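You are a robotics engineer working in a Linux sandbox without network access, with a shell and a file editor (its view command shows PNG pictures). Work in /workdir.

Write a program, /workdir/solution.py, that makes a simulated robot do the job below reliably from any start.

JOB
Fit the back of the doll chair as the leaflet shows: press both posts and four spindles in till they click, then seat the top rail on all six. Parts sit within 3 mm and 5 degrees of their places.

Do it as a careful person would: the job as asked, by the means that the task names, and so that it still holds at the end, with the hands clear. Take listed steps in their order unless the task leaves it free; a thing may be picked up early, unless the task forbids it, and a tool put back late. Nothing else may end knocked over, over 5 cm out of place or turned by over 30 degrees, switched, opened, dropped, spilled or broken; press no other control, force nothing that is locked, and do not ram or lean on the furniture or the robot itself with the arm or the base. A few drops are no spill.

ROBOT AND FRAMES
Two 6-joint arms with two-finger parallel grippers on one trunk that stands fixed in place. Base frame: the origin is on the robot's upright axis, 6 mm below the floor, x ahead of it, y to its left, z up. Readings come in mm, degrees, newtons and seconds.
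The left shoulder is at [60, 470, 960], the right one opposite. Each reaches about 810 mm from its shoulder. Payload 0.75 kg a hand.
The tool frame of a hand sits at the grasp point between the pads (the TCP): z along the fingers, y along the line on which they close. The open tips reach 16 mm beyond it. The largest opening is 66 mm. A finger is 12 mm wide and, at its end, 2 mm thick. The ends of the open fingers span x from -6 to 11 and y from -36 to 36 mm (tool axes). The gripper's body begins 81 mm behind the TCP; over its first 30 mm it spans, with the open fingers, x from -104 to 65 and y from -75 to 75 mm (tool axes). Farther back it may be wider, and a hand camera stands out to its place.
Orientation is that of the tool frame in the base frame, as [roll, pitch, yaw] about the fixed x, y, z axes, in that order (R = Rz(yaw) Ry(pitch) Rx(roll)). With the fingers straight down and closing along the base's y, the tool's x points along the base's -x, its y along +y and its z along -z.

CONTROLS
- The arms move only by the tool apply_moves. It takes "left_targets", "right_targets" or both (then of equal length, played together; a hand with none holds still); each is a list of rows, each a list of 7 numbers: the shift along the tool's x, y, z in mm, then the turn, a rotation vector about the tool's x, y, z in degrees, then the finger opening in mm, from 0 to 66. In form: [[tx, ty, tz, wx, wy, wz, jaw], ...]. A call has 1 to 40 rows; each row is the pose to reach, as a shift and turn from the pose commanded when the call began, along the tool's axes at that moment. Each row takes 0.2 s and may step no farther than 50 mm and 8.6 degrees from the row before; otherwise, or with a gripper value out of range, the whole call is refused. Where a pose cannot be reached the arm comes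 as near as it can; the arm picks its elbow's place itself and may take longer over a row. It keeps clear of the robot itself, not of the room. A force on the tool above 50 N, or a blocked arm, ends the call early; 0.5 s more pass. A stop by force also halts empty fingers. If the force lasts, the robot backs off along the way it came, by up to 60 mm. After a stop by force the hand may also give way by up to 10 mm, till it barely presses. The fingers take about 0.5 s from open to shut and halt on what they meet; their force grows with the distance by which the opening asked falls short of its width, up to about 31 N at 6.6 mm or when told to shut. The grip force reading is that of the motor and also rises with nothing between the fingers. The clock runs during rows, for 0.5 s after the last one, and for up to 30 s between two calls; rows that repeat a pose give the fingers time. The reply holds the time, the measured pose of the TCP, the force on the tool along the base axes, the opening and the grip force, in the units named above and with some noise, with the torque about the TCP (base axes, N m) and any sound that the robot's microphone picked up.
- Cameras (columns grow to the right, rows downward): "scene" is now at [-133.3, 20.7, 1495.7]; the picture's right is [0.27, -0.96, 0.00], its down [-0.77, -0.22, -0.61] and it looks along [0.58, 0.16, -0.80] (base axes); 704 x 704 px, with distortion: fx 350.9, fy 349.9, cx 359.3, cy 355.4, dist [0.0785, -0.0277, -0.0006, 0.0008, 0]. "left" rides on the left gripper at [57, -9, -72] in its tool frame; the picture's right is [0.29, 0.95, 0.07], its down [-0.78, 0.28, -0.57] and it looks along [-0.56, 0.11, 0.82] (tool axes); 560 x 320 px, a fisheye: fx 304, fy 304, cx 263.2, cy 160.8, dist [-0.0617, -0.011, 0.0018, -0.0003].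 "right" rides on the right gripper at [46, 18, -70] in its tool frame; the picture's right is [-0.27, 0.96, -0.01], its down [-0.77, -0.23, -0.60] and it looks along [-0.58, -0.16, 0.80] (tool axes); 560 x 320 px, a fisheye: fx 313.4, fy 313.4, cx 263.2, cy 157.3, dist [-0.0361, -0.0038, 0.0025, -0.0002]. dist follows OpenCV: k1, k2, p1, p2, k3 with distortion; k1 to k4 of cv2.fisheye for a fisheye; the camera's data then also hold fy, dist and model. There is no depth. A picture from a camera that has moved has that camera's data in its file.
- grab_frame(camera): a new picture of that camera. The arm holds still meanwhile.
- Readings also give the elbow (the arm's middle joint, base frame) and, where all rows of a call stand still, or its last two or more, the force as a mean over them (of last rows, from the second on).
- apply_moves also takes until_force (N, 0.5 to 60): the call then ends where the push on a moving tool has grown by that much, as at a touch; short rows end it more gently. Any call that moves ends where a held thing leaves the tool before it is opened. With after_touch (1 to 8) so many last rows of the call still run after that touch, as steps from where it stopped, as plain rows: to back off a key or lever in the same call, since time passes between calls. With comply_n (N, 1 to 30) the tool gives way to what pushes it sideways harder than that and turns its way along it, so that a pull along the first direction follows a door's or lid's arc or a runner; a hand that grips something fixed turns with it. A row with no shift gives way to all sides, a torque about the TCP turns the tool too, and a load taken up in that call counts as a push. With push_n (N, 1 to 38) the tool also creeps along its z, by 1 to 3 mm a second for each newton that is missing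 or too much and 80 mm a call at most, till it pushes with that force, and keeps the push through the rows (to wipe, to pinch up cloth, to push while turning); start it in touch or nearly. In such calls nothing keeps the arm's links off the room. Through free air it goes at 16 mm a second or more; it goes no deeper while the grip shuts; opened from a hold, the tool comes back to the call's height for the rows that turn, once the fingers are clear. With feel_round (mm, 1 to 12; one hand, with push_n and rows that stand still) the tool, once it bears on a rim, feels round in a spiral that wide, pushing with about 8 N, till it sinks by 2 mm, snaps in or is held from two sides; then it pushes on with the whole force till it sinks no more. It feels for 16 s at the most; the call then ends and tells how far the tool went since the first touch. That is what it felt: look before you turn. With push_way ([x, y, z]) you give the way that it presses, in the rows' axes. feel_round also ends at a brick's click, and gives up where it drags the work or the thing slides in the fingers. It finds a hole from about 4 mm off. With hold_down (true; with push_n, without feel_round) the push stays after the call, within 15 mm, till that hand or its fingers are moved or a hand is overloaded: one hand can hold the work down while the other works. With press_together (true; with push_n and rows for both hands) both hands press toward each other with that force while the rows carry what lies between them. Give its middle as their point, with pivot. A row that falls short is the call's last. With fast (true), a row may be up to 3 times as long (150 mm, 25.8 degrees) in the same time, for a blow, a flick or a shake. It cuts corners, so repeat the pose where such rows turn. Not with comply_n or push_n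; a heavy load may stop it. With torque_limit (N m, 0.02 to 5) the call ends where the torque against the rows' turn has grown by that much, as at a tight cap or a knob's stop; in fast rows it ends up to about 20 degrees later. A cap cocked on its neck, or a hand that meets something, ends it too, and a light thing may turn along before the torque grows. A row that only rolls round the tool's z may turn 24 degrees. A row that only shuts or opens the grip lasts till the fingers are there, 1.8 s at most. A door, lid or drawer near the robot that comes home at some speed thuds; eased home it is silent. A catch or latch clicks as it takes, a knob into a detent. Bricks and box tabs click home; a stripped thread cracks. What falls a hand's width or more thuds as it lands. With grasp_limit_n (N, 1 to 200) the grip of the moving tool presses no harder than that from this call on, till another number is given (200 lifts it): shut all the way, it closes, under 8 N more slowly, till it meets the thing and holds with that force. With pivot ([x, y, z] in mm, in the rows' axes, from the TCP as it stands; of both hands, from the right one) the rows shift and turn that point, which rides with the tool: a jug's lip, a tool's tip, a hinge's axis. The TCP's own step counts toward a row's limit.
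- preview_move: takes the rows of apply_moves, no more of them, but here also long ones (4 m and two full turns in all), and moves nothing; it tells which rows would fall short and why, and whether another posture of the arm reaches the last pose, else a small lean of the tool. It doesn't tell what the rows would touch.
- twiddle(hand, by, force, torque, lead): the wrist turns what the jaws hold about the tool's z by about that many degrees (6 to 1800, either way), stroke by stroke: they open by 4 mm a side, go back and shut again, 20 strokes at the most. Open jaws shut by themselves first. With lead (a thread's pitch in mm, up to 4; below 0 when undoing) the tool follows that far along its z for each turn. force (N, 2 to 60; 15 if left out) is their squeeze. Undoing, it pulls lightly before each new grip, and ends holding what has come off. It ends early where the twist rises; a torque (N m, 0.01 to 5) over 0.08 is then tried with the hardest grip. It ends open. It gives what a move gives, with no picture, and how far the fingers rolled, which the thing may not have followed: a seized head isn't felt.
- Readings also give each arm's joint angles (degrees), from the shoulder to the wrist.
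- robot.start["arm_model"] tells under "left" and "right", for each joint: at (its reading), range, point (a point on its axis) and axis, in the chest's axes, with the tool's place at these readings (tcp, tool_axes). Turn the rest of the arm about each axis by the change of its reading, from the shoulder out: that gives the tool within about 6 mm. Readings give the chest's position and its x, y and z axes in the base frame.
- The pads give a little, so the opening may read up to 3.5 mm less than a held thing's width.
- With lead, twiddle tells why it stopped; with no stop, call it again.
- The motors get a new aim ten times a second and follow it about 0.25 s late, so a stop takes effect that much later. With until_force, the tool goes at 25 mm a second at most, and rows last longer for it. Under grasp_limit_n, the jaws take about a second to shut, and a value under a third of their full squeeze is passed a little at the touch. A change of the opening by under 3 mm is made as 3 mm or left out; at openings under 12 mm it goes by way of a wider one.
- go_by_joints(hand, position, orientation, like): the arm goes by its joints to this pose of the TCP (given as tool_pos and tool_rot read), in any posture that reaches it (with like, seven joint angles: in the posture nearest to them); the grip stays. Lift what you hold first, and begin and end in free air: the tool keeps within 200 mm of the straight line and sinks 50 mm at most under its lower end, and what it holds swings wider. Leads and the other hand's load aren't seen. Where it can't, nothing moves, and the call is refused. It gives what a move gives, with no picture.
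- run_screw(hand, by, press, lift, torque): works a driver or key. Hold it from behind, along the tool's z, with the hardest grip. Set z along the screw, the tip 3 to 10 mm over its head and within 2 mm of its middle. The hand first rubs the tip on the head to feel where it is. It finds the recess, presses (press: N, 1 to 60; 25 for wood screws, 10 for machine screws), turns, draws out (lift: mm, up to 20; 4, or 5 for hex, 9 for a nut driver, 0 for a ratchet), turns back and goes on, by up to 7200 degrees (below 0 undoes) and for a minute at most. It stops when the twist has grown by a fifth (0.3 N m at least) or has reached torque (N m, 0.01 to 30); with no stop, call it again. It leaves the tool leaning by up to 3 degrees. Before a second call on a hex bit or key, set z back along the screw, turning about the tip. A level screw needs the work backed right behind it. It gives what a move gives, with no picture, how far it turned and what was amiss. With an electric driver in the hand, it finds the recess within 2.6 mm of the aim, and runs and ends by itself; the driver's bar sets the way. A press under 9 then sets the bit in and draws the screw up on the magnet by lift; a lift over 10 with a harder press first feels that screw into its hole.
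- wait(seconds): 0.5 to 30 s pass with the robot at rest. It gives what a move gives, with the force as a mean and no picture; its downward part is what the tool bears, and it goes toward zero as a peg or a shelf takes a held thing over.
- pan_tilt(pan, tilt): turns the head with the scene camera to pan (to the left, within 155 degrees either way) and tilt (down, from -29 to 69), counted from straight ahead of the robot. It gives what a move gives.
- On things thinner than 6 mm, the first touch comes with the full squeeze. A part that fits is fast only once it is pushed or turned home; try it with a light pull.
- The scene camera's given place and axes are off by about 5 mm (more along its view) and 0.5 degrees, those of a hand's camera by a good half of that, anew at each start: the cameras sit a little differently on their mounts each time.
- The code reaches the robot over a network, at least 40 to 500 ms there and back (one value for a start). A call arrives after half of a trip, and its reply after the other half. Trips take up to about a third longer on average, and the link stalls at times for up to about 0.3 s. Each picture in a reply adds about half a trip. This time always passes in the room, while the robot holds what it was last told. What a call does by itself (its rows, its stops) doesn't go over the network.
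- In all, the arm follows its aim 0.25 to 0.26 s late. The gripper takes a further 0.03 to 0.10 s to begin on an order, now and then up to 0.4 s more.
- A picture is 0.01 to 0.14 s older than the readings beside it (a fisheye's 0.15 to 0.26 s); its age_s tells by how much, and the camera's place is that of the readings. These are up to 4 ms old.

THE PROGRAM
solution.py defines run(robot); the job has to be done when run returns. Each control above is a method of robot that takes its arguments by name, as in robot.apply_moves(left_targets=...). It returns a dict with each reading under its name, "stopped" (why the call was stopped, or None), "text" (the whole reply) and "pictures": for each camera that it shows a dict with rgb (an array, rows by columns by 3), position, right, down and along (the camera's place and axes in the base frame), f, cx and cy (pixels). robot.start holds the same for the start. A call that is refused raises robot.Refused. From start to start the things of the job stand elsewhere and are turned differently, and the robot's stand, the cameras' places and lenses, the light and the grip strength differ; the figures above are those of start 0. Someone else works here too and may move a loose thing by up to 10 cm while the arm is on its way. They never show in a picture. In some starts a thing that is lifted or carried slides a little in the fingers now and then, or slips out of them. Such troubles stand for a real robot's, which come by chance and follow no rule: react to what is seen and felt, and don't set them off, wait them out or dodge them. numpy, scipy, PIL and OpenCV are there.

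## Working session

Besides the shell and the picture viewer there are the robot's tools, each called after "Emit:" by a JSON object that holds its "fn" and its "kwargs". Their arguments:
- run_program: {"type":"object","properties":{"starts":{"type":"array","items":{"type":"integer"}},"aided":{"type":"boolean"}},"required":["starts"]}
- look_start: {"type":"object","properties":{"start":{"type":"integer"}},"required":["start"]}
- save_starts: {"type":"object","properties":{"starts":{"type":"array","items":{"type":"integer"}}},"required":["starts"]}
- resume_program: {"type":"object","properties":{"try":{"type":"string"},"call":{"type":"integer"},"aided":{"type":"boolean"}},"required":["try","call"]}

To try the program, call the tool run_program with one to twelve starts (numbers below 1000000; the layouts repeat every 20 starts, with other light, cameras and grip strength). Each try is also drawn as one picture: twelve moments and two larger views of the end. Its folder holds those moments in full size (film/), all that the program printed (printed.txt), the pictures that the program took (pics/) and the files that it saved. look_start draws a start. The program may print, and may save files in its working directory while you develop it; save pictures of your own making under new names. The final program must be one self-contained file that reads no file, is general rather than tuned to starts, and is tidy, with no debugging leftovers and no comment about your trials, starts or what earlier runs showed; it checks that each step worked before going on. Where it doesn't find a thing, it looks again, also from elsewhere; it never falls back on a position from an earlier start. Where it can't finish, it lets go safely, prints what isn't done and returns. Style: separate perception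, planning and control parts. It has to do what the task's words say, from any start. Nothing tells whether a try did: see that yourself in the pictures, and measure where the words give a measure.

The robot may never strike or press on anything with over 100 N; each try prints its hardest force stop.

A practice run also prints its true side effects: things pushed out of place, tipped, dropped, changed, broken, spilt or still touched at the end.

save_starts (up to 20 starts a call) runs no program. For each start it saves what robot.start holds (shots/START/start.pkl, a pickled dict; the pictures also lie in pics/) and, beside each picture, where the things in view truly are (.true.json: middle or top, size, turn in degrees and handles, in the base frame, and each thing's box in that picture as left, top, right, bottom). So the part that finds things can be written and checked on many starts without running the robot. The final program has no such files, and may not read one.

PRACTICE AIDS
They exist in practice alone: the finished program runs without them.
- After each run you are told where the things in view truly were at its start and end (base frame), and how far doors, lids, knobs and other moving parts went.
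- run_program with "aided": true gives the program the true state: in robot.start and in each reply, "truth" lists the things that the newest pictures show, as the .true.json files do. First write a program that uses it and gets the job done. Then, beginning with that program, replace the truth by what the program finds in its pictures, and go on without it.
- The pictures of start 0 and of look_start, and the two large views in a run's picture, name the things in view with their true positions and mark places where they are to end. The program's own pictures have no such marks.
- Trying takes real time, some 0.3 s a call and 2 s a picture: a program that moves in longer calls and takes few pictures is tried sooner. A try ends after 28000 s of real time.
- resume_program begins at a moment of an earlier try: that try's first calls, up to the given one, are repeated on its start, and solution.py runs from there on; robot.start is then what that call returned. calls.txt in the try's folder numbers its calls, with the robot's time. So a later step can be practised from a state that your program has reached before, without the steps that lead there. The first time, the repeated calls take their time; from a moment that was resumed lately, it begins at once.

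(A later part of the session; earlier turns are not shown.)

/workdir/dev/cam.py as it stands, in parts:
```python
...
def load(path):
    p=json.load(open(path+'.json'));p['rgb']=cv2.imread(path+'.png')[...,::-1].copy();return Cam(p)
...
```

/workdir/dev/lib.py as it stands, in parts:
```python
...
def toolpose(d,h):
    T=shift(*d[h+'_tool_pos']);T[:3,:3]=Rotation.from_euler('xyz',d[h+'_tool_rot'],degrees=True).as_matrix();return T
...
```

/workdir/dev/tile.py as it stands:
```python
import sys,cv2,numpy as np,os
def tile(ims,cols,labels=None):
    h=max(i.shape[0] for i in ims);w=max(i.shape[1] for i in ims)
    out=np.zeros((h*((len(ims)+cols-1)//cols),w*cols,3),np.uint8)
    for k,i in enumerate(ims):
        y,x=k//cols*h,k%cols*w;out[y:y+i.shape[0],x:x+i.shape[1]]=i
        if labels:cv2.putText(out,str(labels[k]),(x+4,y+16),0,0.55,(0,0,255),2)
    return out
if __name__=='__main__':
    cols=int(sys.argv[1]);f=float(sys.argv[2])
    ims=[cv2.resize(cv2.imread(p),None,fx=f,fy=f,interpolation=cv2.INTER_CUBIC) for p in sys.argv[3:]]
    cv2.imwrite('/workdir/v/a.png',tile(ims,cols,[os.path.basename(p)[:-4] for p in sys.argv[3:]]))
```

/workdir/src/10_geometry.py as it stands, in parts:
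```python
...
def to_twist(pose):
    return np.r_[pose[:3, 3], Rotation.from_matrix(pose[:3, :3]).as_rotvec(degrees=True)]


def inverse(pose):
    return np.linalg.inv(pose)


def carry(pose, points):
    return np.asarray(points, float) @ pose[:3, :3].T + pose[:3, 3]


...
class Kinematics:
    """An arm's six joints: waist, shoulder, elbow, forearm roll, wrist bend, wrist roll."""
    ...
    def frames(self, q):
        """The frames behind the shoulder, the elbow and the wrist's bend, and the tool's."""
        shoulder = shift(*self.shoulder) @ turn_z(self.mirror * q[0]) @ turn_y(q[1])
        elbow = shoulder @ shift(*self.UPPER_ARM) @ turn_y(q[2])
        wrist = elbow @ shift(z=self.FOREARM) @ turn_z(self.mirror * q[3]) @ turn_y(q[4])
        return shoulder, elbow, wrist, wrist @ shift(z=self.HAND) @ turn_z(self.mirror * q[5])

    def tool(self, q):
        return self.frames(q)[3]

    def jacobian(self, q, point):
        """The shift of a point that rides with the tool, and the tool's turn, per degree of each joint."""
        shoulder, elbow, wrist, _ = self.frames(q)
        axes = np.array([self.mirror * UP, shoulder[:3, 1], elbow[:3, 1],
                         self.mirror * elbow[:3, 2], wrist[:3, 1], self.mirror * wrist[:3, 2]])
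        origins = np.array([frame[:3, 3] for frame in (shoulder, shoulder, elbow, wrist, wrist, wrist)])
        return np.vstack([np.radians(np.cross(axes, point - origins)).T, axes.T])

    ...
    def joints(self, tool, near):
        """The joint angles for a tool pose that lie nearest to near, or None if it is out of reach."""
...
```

```bash
cd /workdir/dev; cat > a9.py <<'E'
from lib import *
def grav(K,q):
    sh,el,wr,t=K.frames(q)
    P=[(carry(sh,[20,0,200]),1),(carry(el,[0,0,170]),2),(carry(wr,[0,0,90]),5)]
    out=[]
    for p,n in P:
        J=K.jacobian(q,p)[2]*180/np.pi/1000;J[n+1:]=0;out.append(-J*9.81)
    return np.array(out)
rows=[]
for e in pickle.load(open(f'/workdir/runs/003_start0/log.pkl','rb')):
    if e[0]!='move':continue
    _,h,qc,d=e;K=Kinematics(h);q=np.delete(d[h+'_joint angles'],2);T=K.tool(q);J=K.jacobian(q,T[:3,3]);J[:3]*=180/np.pi/1000
    tau=J.T@np.r_[d[h+'_contact_force'],d[h+'_moment']]
    rows.append((h,q,q-qc,tau,grav(K,q)))
    print(h[0],q,q-qc,tau)
for j in range(6):
    A=np.array([[r[3][j],*r[4][:,j]] for r in rows]);b=np.array([r[2][j] for r in rows])
    c=np.linalg.lstsq(A,b,rcond=None)[0];print(j,c,(A@c-b).std(),b.std())
E
python a9.py | awk 'NR<40 || NR>64'
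```

```text
l [ 30.5 -25.6 104.6   0.   82.7   0.4] [ 0.16  1.5  -0.28  0.12  0.48  0.06] [ 0.4  -0.6  -3.88  0.3  -1.92 -0.01]
r [ 12.4 -26.3 110.9   2.3  77.3  -7.8] [-0.37  1.45 -0.25 -0.24  0.54 -0.42] [-0.2  -0.16 -3.04 -0.21 -1.64 -0.06]
l [ 42.5   6.3 111.2 -62.5  20.7  74.4] [-0.01 -0.37  0.81 -0.47 -0.1   0.63] [ 0.46 -2.61 -2.58 -0.23 -0.27  0.08]
l [ 42.5   6.3 111.2 -62.5  20.7  74.4] [-0.01 -0.37  0.81 -0.47 -0.1   0.63] [-0.04 -2.43 -2.58 -0.25 -0.14  0.08]
l [ 42.7   6.6 111.2 -62.1  21.   74.3] [-0.01 -0.27  1.01 -0.27  0.    0.33] [-1.22 -1.    1.38  0.04  0.75 -0.06]
l [ 42.7   7.  111.  -60.9  21.   73.4] [-0.21 -0.07  1.01  0.73 -0.2  -0.77] [-0.91 -0.44  1.94  0.22  0.78  0.02]
l [ 42.8   7.2 110.9 -61.3  21.1  74.2] [-0.31 -0.07  1.11  0.13 -0.3  -0.17] [-1.44 -1.08  2.17  0.26  1.21  0.07]
l [ 43.1   7.4 110.8 -61.3  21.3  74.7] [-0.21 -0.07  1.21 -0.07 -0.3   0.13] [-1.35  0.22  3.83  0.37  1.37 -0.04]
l [ 43.4   7.6 110.6 -61.3  21.5  74.7] [-0.11 -0.07  1.21 -0.27 -0.3  -0.07] [-1.49 -0.73  2.62  0.27  1.18  0.01]
l [ 43.6   7.9 110.3 -60.8  21.8  74.8] [-0.11  0.03  1.11  0.03 -0.2  -0.17] [-2.05 -0.19  3.42  0.19  1.55 -0.13]
l [ 43.7   8.1 110.  -60.8  21.9  75.1] [-0.21  0.03  1.01 -0.17 -0.3  -0.07] [-1.43 -0.3   3.14  0.33  1.28  0.  ]
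l [ 43.7   8.1 110.  -60.4  21.9  74.8] [-0.01  0.23  0.81  0.43 -0.1  -0.17] [-1.02  0.51  3.78  0.34  1.28 -0.09]
l [ 43.7   8.1 110.  -60.7  21.9  74.7] [ 0.19  0.43  0.61  0.33  0.1  -0.07] [-0.71 -0.3   1.47  0.25  0.5   0.08]
l [ 43.5   8.1 110.  -61.5  21.8  75. ] [ 0.19  0.63  0.41 -0.27  0.2   0.43] [ 0.56 -0.87 -0.33  0.06  0.09  0.06]
l [ 43.2   8.1 110.  -61.4  21.6  74.5] [0.09 0.83 0.21 0.03 0.2  0.13] [ 0.56  0.1   0.96  0.11  0.32 -0.05]
l [ 43.    8.1 110.  -61.6  21.3  74.2] [0.09 1.03 0.01 0.03 0.1  0.03] [ 1.05 -0.22 -1.9  -0.25 -0.7  -0.05]
l [ 43.    8.1 110.2 -62.   21.3  74.5] [ 0.29  1.23  0.01 -0.17  0.3   0.53] [ 0.8  -0.28 -2.65 -0.23 -1.01  0.06]
l [ 42.6   8.1 110.3 -62.   20.9  73.8] [ 0.09  1.43 -0.09  0.03  0.1   0.03] [ 1.43  0.82 -1.62 -0.2  -0.83 -0.07]
l [ 42.3   8.1 110.5 -61.7  20.7  73.4] [-0.01  1.63 -0.09  0.53  0.1  -0.17] [ 1.19  1.36 -1.9  -0.2  -0.95 -0.03]
l [ 42.2   8.1 110.7 -62.2  20.7  73. ] [ 0.09  1.83 -0.09  0.23  0.3  -0.37] [ 1.43  1.69 -1.74 -0.2  -1.02 -0.06]
l [ 42.1   8.1 110.7 -62.   20.6  72.7] [ 0.19  2.03 -0.29  0.63  0.4  -0.47] [ 1.67  1.74 -1.47 -0.14 -1.02 -0.05]
l [ 42.    8.1 110.9 -61.8  20.6  72.4] [ 0.29  2.23 -0.29  1.03  0.6  -0.57] [ 1.51  2.07 -2.1  -0.24 -1.19 -0.07]
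l [ 41.7   7.8 111.2 -62.4  20.   72.7] [ 0.19  2.13 -0.19  0.63  0.2  -0.07] [ 0.5   1.48 -1.92 -0.05 -1.23  0.15]
l [ 41.4   7.6 111.4 -62.1  19.7  71.6] [ 0.09  2.13 -0.19  1.13  0.1  -0.97] [ 1.76  2.03 -2.02 -0.22 -1.21 -0.07]
l [ 41.4   7.6 111.4 -62.1  19.7  71.5] [ 0.29  2.33 -0.39  1.33  0.3  -0.87] [ 1.27  2.02 -1.86 -0.02 -1.44  0.11]
l [ 41.4   7.6 111.4 -62.1  19.7  71.5] [ 0.09  2.13 -0.19  1.13  0.1  -1.07] [ 0.02  1.76 -0.9  -0.02 -0.8   0.08]
l [ 41.4   7.6 111.4 -61.9  19.7  71.5] [-0.11  1.93  0.01  1.13 -0.1  -1.27] [ 0.84  1.83 -1.41 -0.24 -0.78 -0.12]
l [ 41.7   7.6 111.4 -62.   20.1  72.4] [-0.01  1.73  0.21  0.83  0.1  -0.57] [-0.6   1.41  0.61  0.13 -0.09  0.08]
l [ 41.8   7.6 111.4 -62.5  20.2  73. ] [-0.11  1.53  0.41  0.13  0.   -0.17] [-0.64  1.21  0.37  0.09 -0.12  0.07]
l [ 41.9   7.6 111.4 -62.   20.3  72.8] [-0.21  1.33  0.61  0.43 -0.1  -0.57] [-0.11  1.62  2.86  0.34  0.4  -0.02]
l [ 42.1   7.6 111.2 -61.5  20.6  72.8] [-0.21  1.13  0.61  0.73  0.   -0.77] [-1.17  2.33  3.59  0.32  0.88 -0.07]
l [ 42.3   7.6 111.  -61.5  20.8  73.1] [-0.21  0.93  0.61  0.53  0.   -0.67] [-1.12  0.6   2.54  0.27  0.8   0.01]
l [ 42.3   7.6 111.  -61.5  20.8  73.1] [-0.21  0.93  0.61  0.53  0.   -0.67] [-1.28  0.95  2.9   0.36  0.92  0.06]
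l [ 30.3 -25.3 105.5  -0.1  81.7   0.1] [-0.04  1.8   0.62  0.02 -0.52 -0.24] [ 0.42  1.93  2.15  0.23 -0.03  0.  ]
r [ 54.9  14.4 107.   82.8 -22.5 -70.7] [-0.16  0.26  0.72  0.42  0.29 -0.14] [-1.68 -1.11  2.    0.28 -0.75 -0.05]
r [ 54.9  14.4 107.   82.8 -22.5 -70.7] [-0.16  0.26  0.72  0.42  0.29 -0.14] [-1.28 -0.92  2.49  0.33 -0.61 -0.08]
r [ 55.3  14.9 106.5  83.  -22.9 -70.7] [ 0.04  0.56  0.42  0.42 -0.31 -0.34] [-1.37 -1.17  2.15  0.35 -0.65 -0.02]
r [ 55.4  15.1 106.4  83.1 -22.4 -70.6] [-0.06  0.56  0.52  0.32 -0.01 -0.44] [-1.06 -0.36  2.66  0.36 -0.87 -0.06]
r [ 55.5  15.1 106.1  83.5 -22.1 -70.6] [-0.16  0.36  0.42  0.52  0.09 -0.64] [-1.6  -0.38  2.86  0.41 -1.06 -0.06]
r [ 55.1  14.9 106.8  83.3 -22.9 -71.5] [ 0.04  0.76  0.52  0.92 -0.11 -0.94] [-1.77  0.09  2.31  0.36 -0.63 -0.02]
r [ 12.4 -26.7 111.3   3.1  76.4  -8.4] [-0.37  1.05  0.15  0.56 -0.36 -1.02] [ 0.1  -0.24 -2.93  0.18 -2.05 -0.05]
l [ 34.6  12.5 105.2   0.3  18.9  -0.5] [-0.04  0.01  0.78 -0.52  0.81  0.53] [ 0.03  0.69  4.11 -0.02  2.24 -0.01]
l [ 34.7  16.3 107.5   1.8  11.7  -2.2] [ 0.06  0.01 -0.04  0.49  0.52 -0.66] [-0.09 -2.63 -2.47 -0.02 -0.72 -0.02]
l [ 34.6  14.8 105.4   1.4  17.9  -1.8] [-0.04  2.31  0.98  0.58 -0.19 -0.77] [0.07 3.64 2.98 0.06 0.88 0.06]
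l [34.5 13.6 94.3  0.2 45.2 -0.5] [-0.04  2.36  0.73 -0.12  0.    0.13] [0.01 3.88 2.89 0.01 0.53 0.01]
l [34.6 13.9 97.9  0.2 38.8 -0.5] [ 0.06  0.3  -0.33 -0.17  0.64  0.19] [-0.09 -2.35 -2.37  0.07 -0.61  0.05]
l [34.6 13.5 94.3  0.1 45.4 -0.4] [ 0.06  2.26  0.73 -0.22  0.2   0.23] [-0.47  3.75  2.76 -0.07  0.46  0.04]
l [ 44.9  19.2  82.9 -24.   58.9  53.5] [-0.18  0.04  0.95  0.37 -0.21 -0.56] [-1.88  1.22  4.45  0.23  2.67  0.02]
l [ 45.   21.3  86.3 -25.9  53.7  56.9] [-0.08  0.17 -0.51  0.44  0.76 -0.68] [ 0.67 -3.13 -2.76 -0.23 -0.59  0.04]
l [ 45.   21.3  82.7 -24.3  59.   54.2] [-0.08  2.14  0.75  0.07 -0.11  0.14] [-0.54  3.31  2.96  0.33  0.67 -0.02]
l [ 50.6  24.9  87.2 -48.9  57.7  89.3] [-0.06 -0.02  0.04  0.83  0.1  -0.41] [ 0.11 -2.19 -2.31 -0.62 -0.43  0.06]
l [ 50.6  28.5  89.9 -52.5  53.8  95.4] [-0.06  0.32 -0.18  0.54  0.06 -0.17] [ 0.34 -2.97 -2.69 -0.77 -0.25  0.04]
l [ 50.7  27.3  88.5 -49.8  57.1  90.3] [ 0.04  2.38  1.34 -0.07 -0.5   0.59] [-0.44  3.27  2.29  0.65 -0.06 -0.04]
l [ 44.   27.1  60.6 -13.   87.   58.5] [ 0.32  1.97  1.4  -0.22 -0.8   0.21] [0.29 3.16 3.07 0.41 0.94 0.01]
l [ 43.8  27.2  66.9 -12.6  80.3  59.6] [ 0.12  2.36 -0.41  0.37  0.13 -0.44] [ 1.   -1.54 -4.78 -0.1  -3.14 -0.01]
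l [ 43.7  27.1  59.7 -12.6  87.5  58.2] [ 0.02  1.97  0.5   0.18 -0.3  -0.09] [-0.19  2.34  3.47  0.26  1.74  0.04]
l [ 23.5  14.2 100.5  36.6  40.1 -59.7] [ 0.13  2.62 -0.66 -0.49  0.62  0.23] [-0.51  0.36 -4.2   0.52 -2.3  -0.05]
l [ 23.4  15.2 104.2  42.5  34.8 -67.1] [ 0.03  0.31 -0.61 -0.59  0.65  0.31] [ 0.11 -2.85 -2.83  0.44 -0.42 -0.06]
l [ 23.4  14.3 101.9  37.4  39.1 -60.6] [ 0.03  2.72  0.74  0.31 -0.38 -0.67] [ 0.33  3.4   2.41 -0.31  0.18  0.05]
l [ 33.2   9.9 118.1 -12.4  -5.4  12.1] [-0.29  2.16 -0.17 -0.1   0.74  0.62] [ 0.06  2.14 -2.34  0.09 -0.59  0.07]
l [ 33.3  13.  120.4  -6.6 -12.9   5.5] [-0.19  0.21 -0.31 -1.02  0.65  0.83] [-0.71 -3.43 -3.1   0.04 -1.04 -0.05]
l [ 33.3  10.  119.  -13.2  -6.1  12.4] [-0.19  2.26  0.73 -0.9   0.04  0.92] [-0.83  4.1   3.24  0.03  1.24  0.03]
l [  17.5  -23.1  147.  -104.1  -14.7   94.2] [ 0.12  1.91 -0.12  1.84  0.24 -1.94] [ 0.06  0.03 -3.66  0.43  0.62  0.04]
l [ 17.4 -18.9 151.6 -65.8 -15.5  54.4] [ 0.02 -0.76  0.08 -1.52  0.47  1.33] [-0.1  -0.83 -1.32  0.09 -0.36 -0.04]
l [  17.3  -23.7  148.4 -103.5  -15.    93.6] [-0.08  1.31  1.28  2.44 -0.06 -2.54] [ 0.16  1.67  1.99 -0.16 -0.27  0.04]
l [ 72.8 -11.3 143.1 -65.7  62.5 122.8] [-0.27 -0.27  0.7   0.12 -0.55 -0.51] [-1.86 -0.05  2.92  0.7   1.45 -0.09]
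l [ 73.2  -3.7 145.2 -70.6  59.4 134.2] [ 0.13 -0.08 -0.17  0.56  0.17 -0.13] [ 0.04 -1.5  -2.04 -0.82  0.73  0.05]
l [ 73.2  -9.6 143.1 -65.6  62.8 123.4] [ 0.13  1.43  0.7   0.22 -0.25  0.09] [-0.36  2.02  2.25  0.89 -0.9  -0.04]
l [ 30.7 -25.6 105.2  -0.5  82.4   0.7] [ 0.36  1.5   0.32 -0.38  0.18  0.36] [ 0.37  1.91  2.17  0.24 -0.04  0.03]
r [55.  33.6 72.  -9.  26.5 11.3] [-0.17  0.13  0.79  0.15  0.78 -0.28] [-0.73  0.29  3.28  0.06  2.16  0.07]
r [ 55.1  36.6  74.3 -11.6  20.6  14.3] [-0.07  0.54 -0.35  0.16  0.81 -0.11] [-0.27 -2.61 -2.05 -0.   -0.56  0.07]
r [55.1 36.2 72.1 -9.5 25.8 12. ] [-0.07  2.73  0.89 -0.35  0.08  0.42] [ 0.05  4.37  2.56  0.03  0.61 -0.06]
r [ 53.   39.7  71.3  19.3   6.  -20.3] [ 0.12  0.27  0.96 -0.89  0.41  0.7 ] [ 2.28 -2.09  1.18 -0.03  1.01 -0.08]
r [ 53.   43.3  72.   75.7   2.2 -76.4] [  0.12   0.57  -0.42 -18.48   0.27  18.68] [-0.37 -1.1  -0.66 -0.04  0.04 -0.05]
r [ 52.9  42.5  70.9  21.3   5.9 -22.1] [ 0.02  3.07  0.56  1.11  0.31 -1.1 ] [ 0.57  4.24  2.49 -0.02  0.76  0.01]
r [ 62.8  28.8  78.9 -35.   40.5  52.8] [-0.2   3.08 -0.89  1.38  0.   -1.12] [ 0.93  1.41 -2.87 -0.14 -2.52  0.07]
r [ 63.   28.7  83.  -40.2  36.3  59.2] [-0.    0.43 -0.61  1.31  0.77 -1.23] [-0.17 -2.64 -2.17 -0.32 -0.33  0.07]
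r [ 63.1  28.3  80.4 -36.1  40.8  54.1] [0.1  2.58 0.61 0.28 0.3  0.18] [ 0.27  3.37  1.9   0.34  0.01 -0.05]
r [ 45.4  28.1  78.   28.8  37.6 -41.6] [ 0.35  1.11  0.3  -0.97  0.68  1.19] [ 0.48  0.78  1.88 -0.21  1.23 -0.04]
r [ 45.3  30.1  81.1  33.7  32.  -47.6] [ 0.25  0.64 -0.48 -1.06  0.45  1.21] [ 0.69 -2.78 -1.71  0.26 -0.11 -0.05]
r [ 45.4  30.1  77.7  29.2  37.1 -42.2] [ 0.35  3.11 -0.   -0.57  0.18  0.59] [ 0.49  3.99  2.48 -0.2   0.45  0.05]
r [52.2 20.9 77.3 -0.8 54.8  2.5] [-0.3   2.83 -0.51  0.74  0.65 -0.57] [-0.16  1.   -1.59  0.04 -1.68  0.04]
r [52.4 20.8 83.2 -1.3 48.   3.1] [-0.1   1.42 -0.37  0.4   0.92 -0.22] [-0.04 -1.09 -2.66  0.05 -1.31  0.05]
r [52.4 20.9 78.  -1.2 54.6  3.1] [-0.1   2.83  0.19  0.34  0.45  0.03] [0.11 3.13 1.85 0.07 0.1  0.02]
r [ 46.4   0.8 136.3   5.  -14.7  -4.1] [ 0.63  1.09 -0.44  2.66  1.76 -2.24] [ 0.63  1.65 -1.72 -0.04 -0.19  0.05]
r [ 46.4   6.4 138.7   3.2 -24.5  -2.1] [ 0.63 -0.56  0.01  1.67  1.16 -1.1 ] [ 0.02 -2.54 -2.55  0.04 -0.96  0.07]
r [ 45.9   1.4 137.3   2.7 -16.1  -2.1] [ 0.13  1.69  0.56  0.36  0.36 -0.24] [0.66 3.62 3.16 0.01 1.31 0.09]
r [ 38.4  -1.5 103.3  42.9  38.9 -55.4] [ 0.41  2.4   0.05 -0.88  0.04  1.06] [-0.13  2.94  1.86 -0.5  -0.07 -0.08]
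l [ 57.5  11.9  84.6 -44.   45.9  58. ] [ 0.08 -0.24  1.73  0.05  0.18  0.27] [-1.68  0.5   4.16  0.64  2.96  0.03]
l [  60.3   13.4  104.1 -118.1   47.3   38.6] [-0.33  0.29 -0.32  0.21 -0.4  -0.08] [ 0.09 -2.51 -2.56 -0.63  0.15  0.09]
l [ 57.6  13.4  83.3 -43.6  46.   12.3] [ 0.18  1.26  0.43  0.45  0.28 -0.43] [-0.27  2.51  4.02  0.73  1.65 -0.05]
l [ 57.5  13.4  83.3 -43.6  45.9 102.5] [ 0.08  1.26  0.43  0.45  0.18 -0.23] [ 0.4  -0.02 -0.67  0.02 -0.24  0.06]
0 [0.11 0.   0.   0.  ] 0.1687385276710524 0.19648713109758048
1 [ 0.38 -1.1   1.36 -0.45] 0.5597880092488347 0.9500342210945696
2 [ 0.17 -0.   -0.07  0.11] 0.317200032199012 0.5247524687221365
3 [-0.1   0.    0.    1.34] 1.8251700102465613 1.855363531581099
4 [-0.08  0.    0.    0.73] 0.2974842600781652 0.36611869408530606
5 [-2.53  0.    0.   -0.  ] 1.8542265594079288 1.8606906516982737
```

```bash
cd /workdir/dev; cat > a10.py <<'E'
from lib import *
n=0
for e in pickle.load(open(f'/workdir/runs/003_start0/log.pkl','rb')):
    if e[0]!='move':continue
    _,h,qc,d=e;K=Kinematics(h);T=toolpose(d,h);C=K.tool(qc);n+=1
    if n<66:print(h[0],T[:3,3]-C[:3,3],to_twist(T@inverse(C))[3:],K.joints(T,qc)-qc,d['t'])
print(d['text'])
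E
python a10.py
```

```text
l [ 2.4 -2.8 -6. ] [ 0.77  1.52 -0.13] [ 0.19  1.52 -0.31  0.08  0.5   0.07] 1.6
r [ 3.1 -1.9 -5.8] [-0.64  1.47 -0.03] [-0.4   1.39 -0.24 -0.17  0.44 -0.39] 3.4
l [-2.1  2.5 -1.3] [-0.02  0.11  0.12] [-0.05 -0.41  0.77 -0.59 -0.12  0.76] 8.0
l [-2.1  2.5 -1.3] [-0.02  0.11  0.12] [-0.05 -0.41  0.77 -0.59 -0.12  0.76] 11.9
l [-3.17  2.9  -4.81] [0.4  0.47 0.04] [ 0.01 -0.23  1.   -0.34 -0.04  0.41] 13.3
l [-2.93  3.91 -6.92] [0.56 0.81 0.03] [-0.17 -0.1   1.05  0.35 -0.16 -0.32] 14.8
l [-2.37  4.11 -7.43] [ 0.53  0.79 -0.06] [-0.29 -0.03  1.08  0.19 -0.39 -0.24] 16.3
l [-3.11  3.92 -7.23] [0.52 0.65 0.03] [-0.13 -0.1   1.22 -0.47 -0.24  0.52] 17.7
l [-3.33  3.43 -7.12] [ 0.76  0.54 -0.26] [-0.08 -0.1   1.21 -0.49 -0.28  0.19] 19.3
l [-2.64  3.84 -7.71] [ 0.67  0.74 -0.01] [-0.16  0.03  1.06 -0.05 -0.19 -0.  ] 20.7
l [-2.54  3.54 -7.79] [ 0.71  0.59 -0.13] [-0.14  0.06  1.12 -0.55 -0.3   0.35] 22.2
l [-3.14  1.84 -8.51] [ 0.47  0.91 -0.03] [ 0.03  0.24  0.89  0.11 -0.19  0.16] 23.6
l [-3.23  0.33 -8.92] [0.63 0.9  0.02] [0.27 0.47 0.63 0.02 0.14 0.27] 25.2
l [-1.61  0.42 -8.83] [0.6  0.73 0.11] [ 0.15  0.66  0.46 -0.44  0.09  0.66] 26.7
l [-0.57  0.11 -9.43] [0.73 0.83 0.08] [0.07 0.88 0.2  0.   0.11 0.1 ] 28.1
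l [ 0.07 -1.09 -9.62] [ 0.67  0.77 -0.01] [ 0.1   1.09  0.   -0.17  0.03  0.26] 29.6
l [ -0.47  -1.3  -11.41] [0.71 0.99 0.2 ] [ 0.23  1.25  0.03 -0.2   0.24  0.57] 31.1
l [  0.5  -0.9 -12.4] [0.89 1.06 0.05] [ 0.05  1.41 -0.05  0.06  0.06  0.04] 32.7
l [  0.88  -0.6  -14.88] [0.91 1.39 0.28] [ 0.01  1.7  -0.1   0.3   0.13  0.07] 34.1
l [  0.57  -0.41 -16.55] [1.45 1.41 0.02] [ 0.04  1.83 -0.02  0.28  0.2  -0.4 ] 35.6
l [  0.77  -1.51 -17.42] [1.34 1.57 0.27] [ 0.19  2.08 -0.26  0.37  0.45 -0.12] 37.1
l [  0.19  -2.11 -19.19] [1.31 1.92 0.42] [ 0.3   2.26 -0.31  0.85  0.6  -0.25] 38.5
l [ -0.09  -2.3  -18.74] [1.04 1.83 0.18] [ 0.22  2.13 -0.1   0.47  0.15  0.12] 40.0
l [  0.35  -1.6  -18.7 ] [1.31 1.83 0.  ] [ 0.09  2.1  -0.13  0.93  0.1  -0.73] 41.5
l [  0.09  -3.1  -19.34] [1.15 2.01 0.07] [ 0.25  2.29 -0.31  1.2   0.19 -0.69] 42.9
l [  0.35  -1.6  -18.7 ] [ 1.37  1.8  -0.02] [ 0.1   2.11 -0.13  0.89  0.13 -0.75] 44.4
l [  0.51  -0.1  -18.24] [ 1.47  1.75 -0.15] [-0.12  1.91  0.04  1.1  -0.08 -1.24] 45.9
l [ -0.51   0.59 -18.19] [1.18 1.76 0.24] [-0.01  1.73  0.32  0.38  0.08 -0.03] 47.4
l [ -0.43   1.19 -17.02] [1.31 1.48 0.07] [-0.07  1.55  0.45 -0.04 -0.02  0.06] 48.9
l [ -1.03   2.29 -16.95] [1.43 1.52 0.04] [-0.13  1.37  0.64  0.21 -0.01 -0.31] 50.3
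l [ -1.12   2.7  -14.98] [1.2  1.49 0.2 ] [-0.15  1.13  0.6   0.58  0.08 -0.49] 51.9
l [ -1.2   2.9 -13.3] [ 1.16  1.27 -0.01] [-0.21  0.89  0.68  0.49 -0.1  -0.63] 53.3
l [ -1.2   2.9 -13.3] [ 1.16  1.27 -0.01] [-0.21  0.89  0.68  0.49 -0.1  -0.63] 57.1
l [  4.7  -2.7 -11.7] [ 0.9   1.56 -0.1 ] [-0.05  1.74  0.6   0.06 -0.55 -0.14] 60.8
r [-1.2 -2.8 -8.2] [-0.54  0.84 -0.09] [-0.14  0.25  0.75  0.06  0.23  0.27] 66.7
r [-1.2 -2.7 -8.3] [-0.59  0.93 -0.09] [-0.14  0.27  0.68  0.43  0.27 -0.1 ] 70.5
r [-0.95 -1.7  -8.9 ] [-0.88  0.6  -0.27] [ 0.09  0.57  0.44  0.4  -0.3  -0.24] 72.0
r [-0.09 -2.3  -8.81] [-0.96  0.51 -0.12] [-0.1   0.55  0.49  0.03 -0.07 -0.14] 73.5
r [ 0.29 -2.8  -7.61] [-0.87  0.5  -0.21] [-0.16  0.41  0.45  0.3  -0.07 -0.38] 75.0
r [ 0.59 -3.39 -7.32] [-1.06  0.44 -0.04] [-0.28  0.31  0.5   0.43  0.12 -0.81] 76.5
r [ 0.4  -3.08 -8.53] [-1.13  0.45 -0.1 ] [-0.2   0.47  0.5   0.3  -0.02 -0.61] 78.0
r [-0.08 -2.96 -8.53] [-1.    0.67 -0.02] [-0.22  0.39  0.53  0.56  0.2  -0.71] 79.5
r [ 0.27 -3.73 -7.35] [-0.8   0.58 -0.23] [-0.25  0.25  0.62  0.32  0.05 -0.32] 81.0
r [-0.98  0.04 -6.43] [-0.25  0.49  0.24] [-0.04  0.44  0.37 -0.88  0.33  1.03] 82.5
r [-0.6  -0.18 -7.83] [-0.49  0.67  0.05] [-0.02  0.61  0.23  0.01  0.2   0.21] 84.0
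r [-1.41  1.21 -9.62] [-0.48  0.87  0.3 ] [ 0.05  0.82  0.2  -0.21  0.43  0.5 ] 85.5
r [ -1.71   1.5  -11.81] [-0.67  1.06  0.19] [0.14 1.05 0.14 0.2  0.29 0.21] 86.9
r [ -1.79   2.3  -12.31] [-0.76  0.96  0.09] [0.29 1.23 0.01 0.23 0.01 0.2 ] 88.4
r [ -1.35   2.5  -13.9 ] [-1.07  0.83  0.34] [ 0.21  1.43  0.03 -0.31  0.13  0.33] 89.9
r [ -1.1   3.2 -15.1] [-0.97  1.05  0.27] [ 0.22  1.65 -0.12 -0.12  0.18  0.39] 91.4
r [ -1.63   3.71 -16.8 ] [-1.07  1.26  0.24] [ 0.32  1.82 -0.16  0.22  0.14  0.19] 92.9
r [ -1.25   3.52 -19.4 ] [-1.37  1.7   0.22] [ 0.22  2.05 -0.29  1.22  0.35 -0.76] 94.4
r [ -0.95   2.84 -21.1 ] [-1.69  1.75  0.14] [ 0.2   2.18 -0.24  1.41  0.24 -1.09] 95.9
r [ -1.24   1.86 -22.31] [-1.68  1.53  0.04] [ 0.23  2.2   0.15  0.13 -0.04  0.22] 97.3
r [ -1.21   1.38 -21.71] [-1.39  1.73  0.04] [0.12 2.04 0.25 0.15 0.21 0.43] 99.0
r [ -1.26   1.51 -23.32] [-1.96  1.82 -0.  ] [ 0.21  2.23  0.07  1.17  0.03 -0.86] 100.5
r [ -1.4    2.84 -20.92] [-1.76  1.58  0.26] [ 0.25  2.11 -0.05  0.81  0.17 -0.67] 101.9
r [  0.24   0.81 -19.22] [-1.7   1.14  0.03] [ 0.04  1.94  0.11 -0.04 -0.05 -0.02] 103.4
r [  0.59  -1.72 -19.31] [-1.68  1.29 -0.36] [-0.08  1.72  0.37  0.33 -0.2  -0.15] 104.9
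r [ -0.14  -2.64 -19.11] [-1.88  1.28 -0.29] [-0.08  1.51  0.58  0.54 -0.19 -0.52] 106.4
r [ -0.15  -3.46 -18.3 ] [-1.49  1.29 -0.34] [-0.18  1.31  0.82 -0.12 -0.07  0.4 ] 107.9
r [ -1.05  -3.58 -17.1 ] [-1.4   1.09 -0.21] [-0.11  1.08  1.04 -0.68 -0.09  0.87] 109.4
r [ -0.63  -3.69 -15.3 ] [-1.4  1.3 -0.2] [-0.21  0.9   0.78  0.67  0.17 -0.5 ] 110.8
r [ -1.5  -2.1 -11.8] [-1.23  0.9  -0.16] [ 0.07  0.71  0.58  0.75 -0.15 -0.66] 112.3
r [ -1.5  -2.1 -11.8] [-1.23  0.9  -0.16] [ 0.07  0.71  0.58  0.75 -0.15 -0.66] 116.2
t: 255.2
left_tool_pos: [439.6, 58.3, 1084.2]
left_tool_rot: [-137.0, 35.4, -141.2]
left_contact_force: [1.0, -2.8, 1.2]
left_mean force: [-0.58, -0.54, -0.32]
left_moment: [0.2, 0.22, 0.25]
left_finger_gap: 12.0
left_grip_force: 0.1
left_joint angles: [57.5, 13.4, 0.0, 83.3, -43.6, 45.9, 102.5]
left_elbow: [128.1, 363.1, 1238.0]
right_tool_pos: [382.0, -105.6, 1078.8]
right_tool_rot: [177.7, 52.6, -111.8]
right_contact_force: [2.1, 4.4, -4.7]
right_mean force: [2.29, 3.7, -4.42]
right_moment: [0.0, -0.23, -0.18]
right_finger_gap: 66.0
right_grip_force: 0.0
right_joint angles: [38.4, -1.5, 0.0, 103.3, 43.1, 38.9, -55.7]
right_elbow: [100.0, -438.0, 1261.1]
left joints allow a turn about the tool's z of: [270.0, -70.0]
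chest position: [0.0, 0.2, 960.0]
chest axes: [[1.0, 0.0, 0.0], [0.0, 1.0, 0.0], [0.0, 0.0, 1.0]]
head pan, tilt: [15.7, 52.7]
```

```bash
cd /workdir; ls runs/003_start0/pics | grep png | tail -12; cd runs/003_start0/pics; python /workdir/dev/tile.py 2 1.2 $(ls *right.png | tail -4)
```

```text
161_right.png
162_left.png
163_scene.png
165_right.png
166_left.png
167_scene.png
169_right.png
170_left.png
171_scene.png
173_right.png
174_left.png
175_scene.png
```

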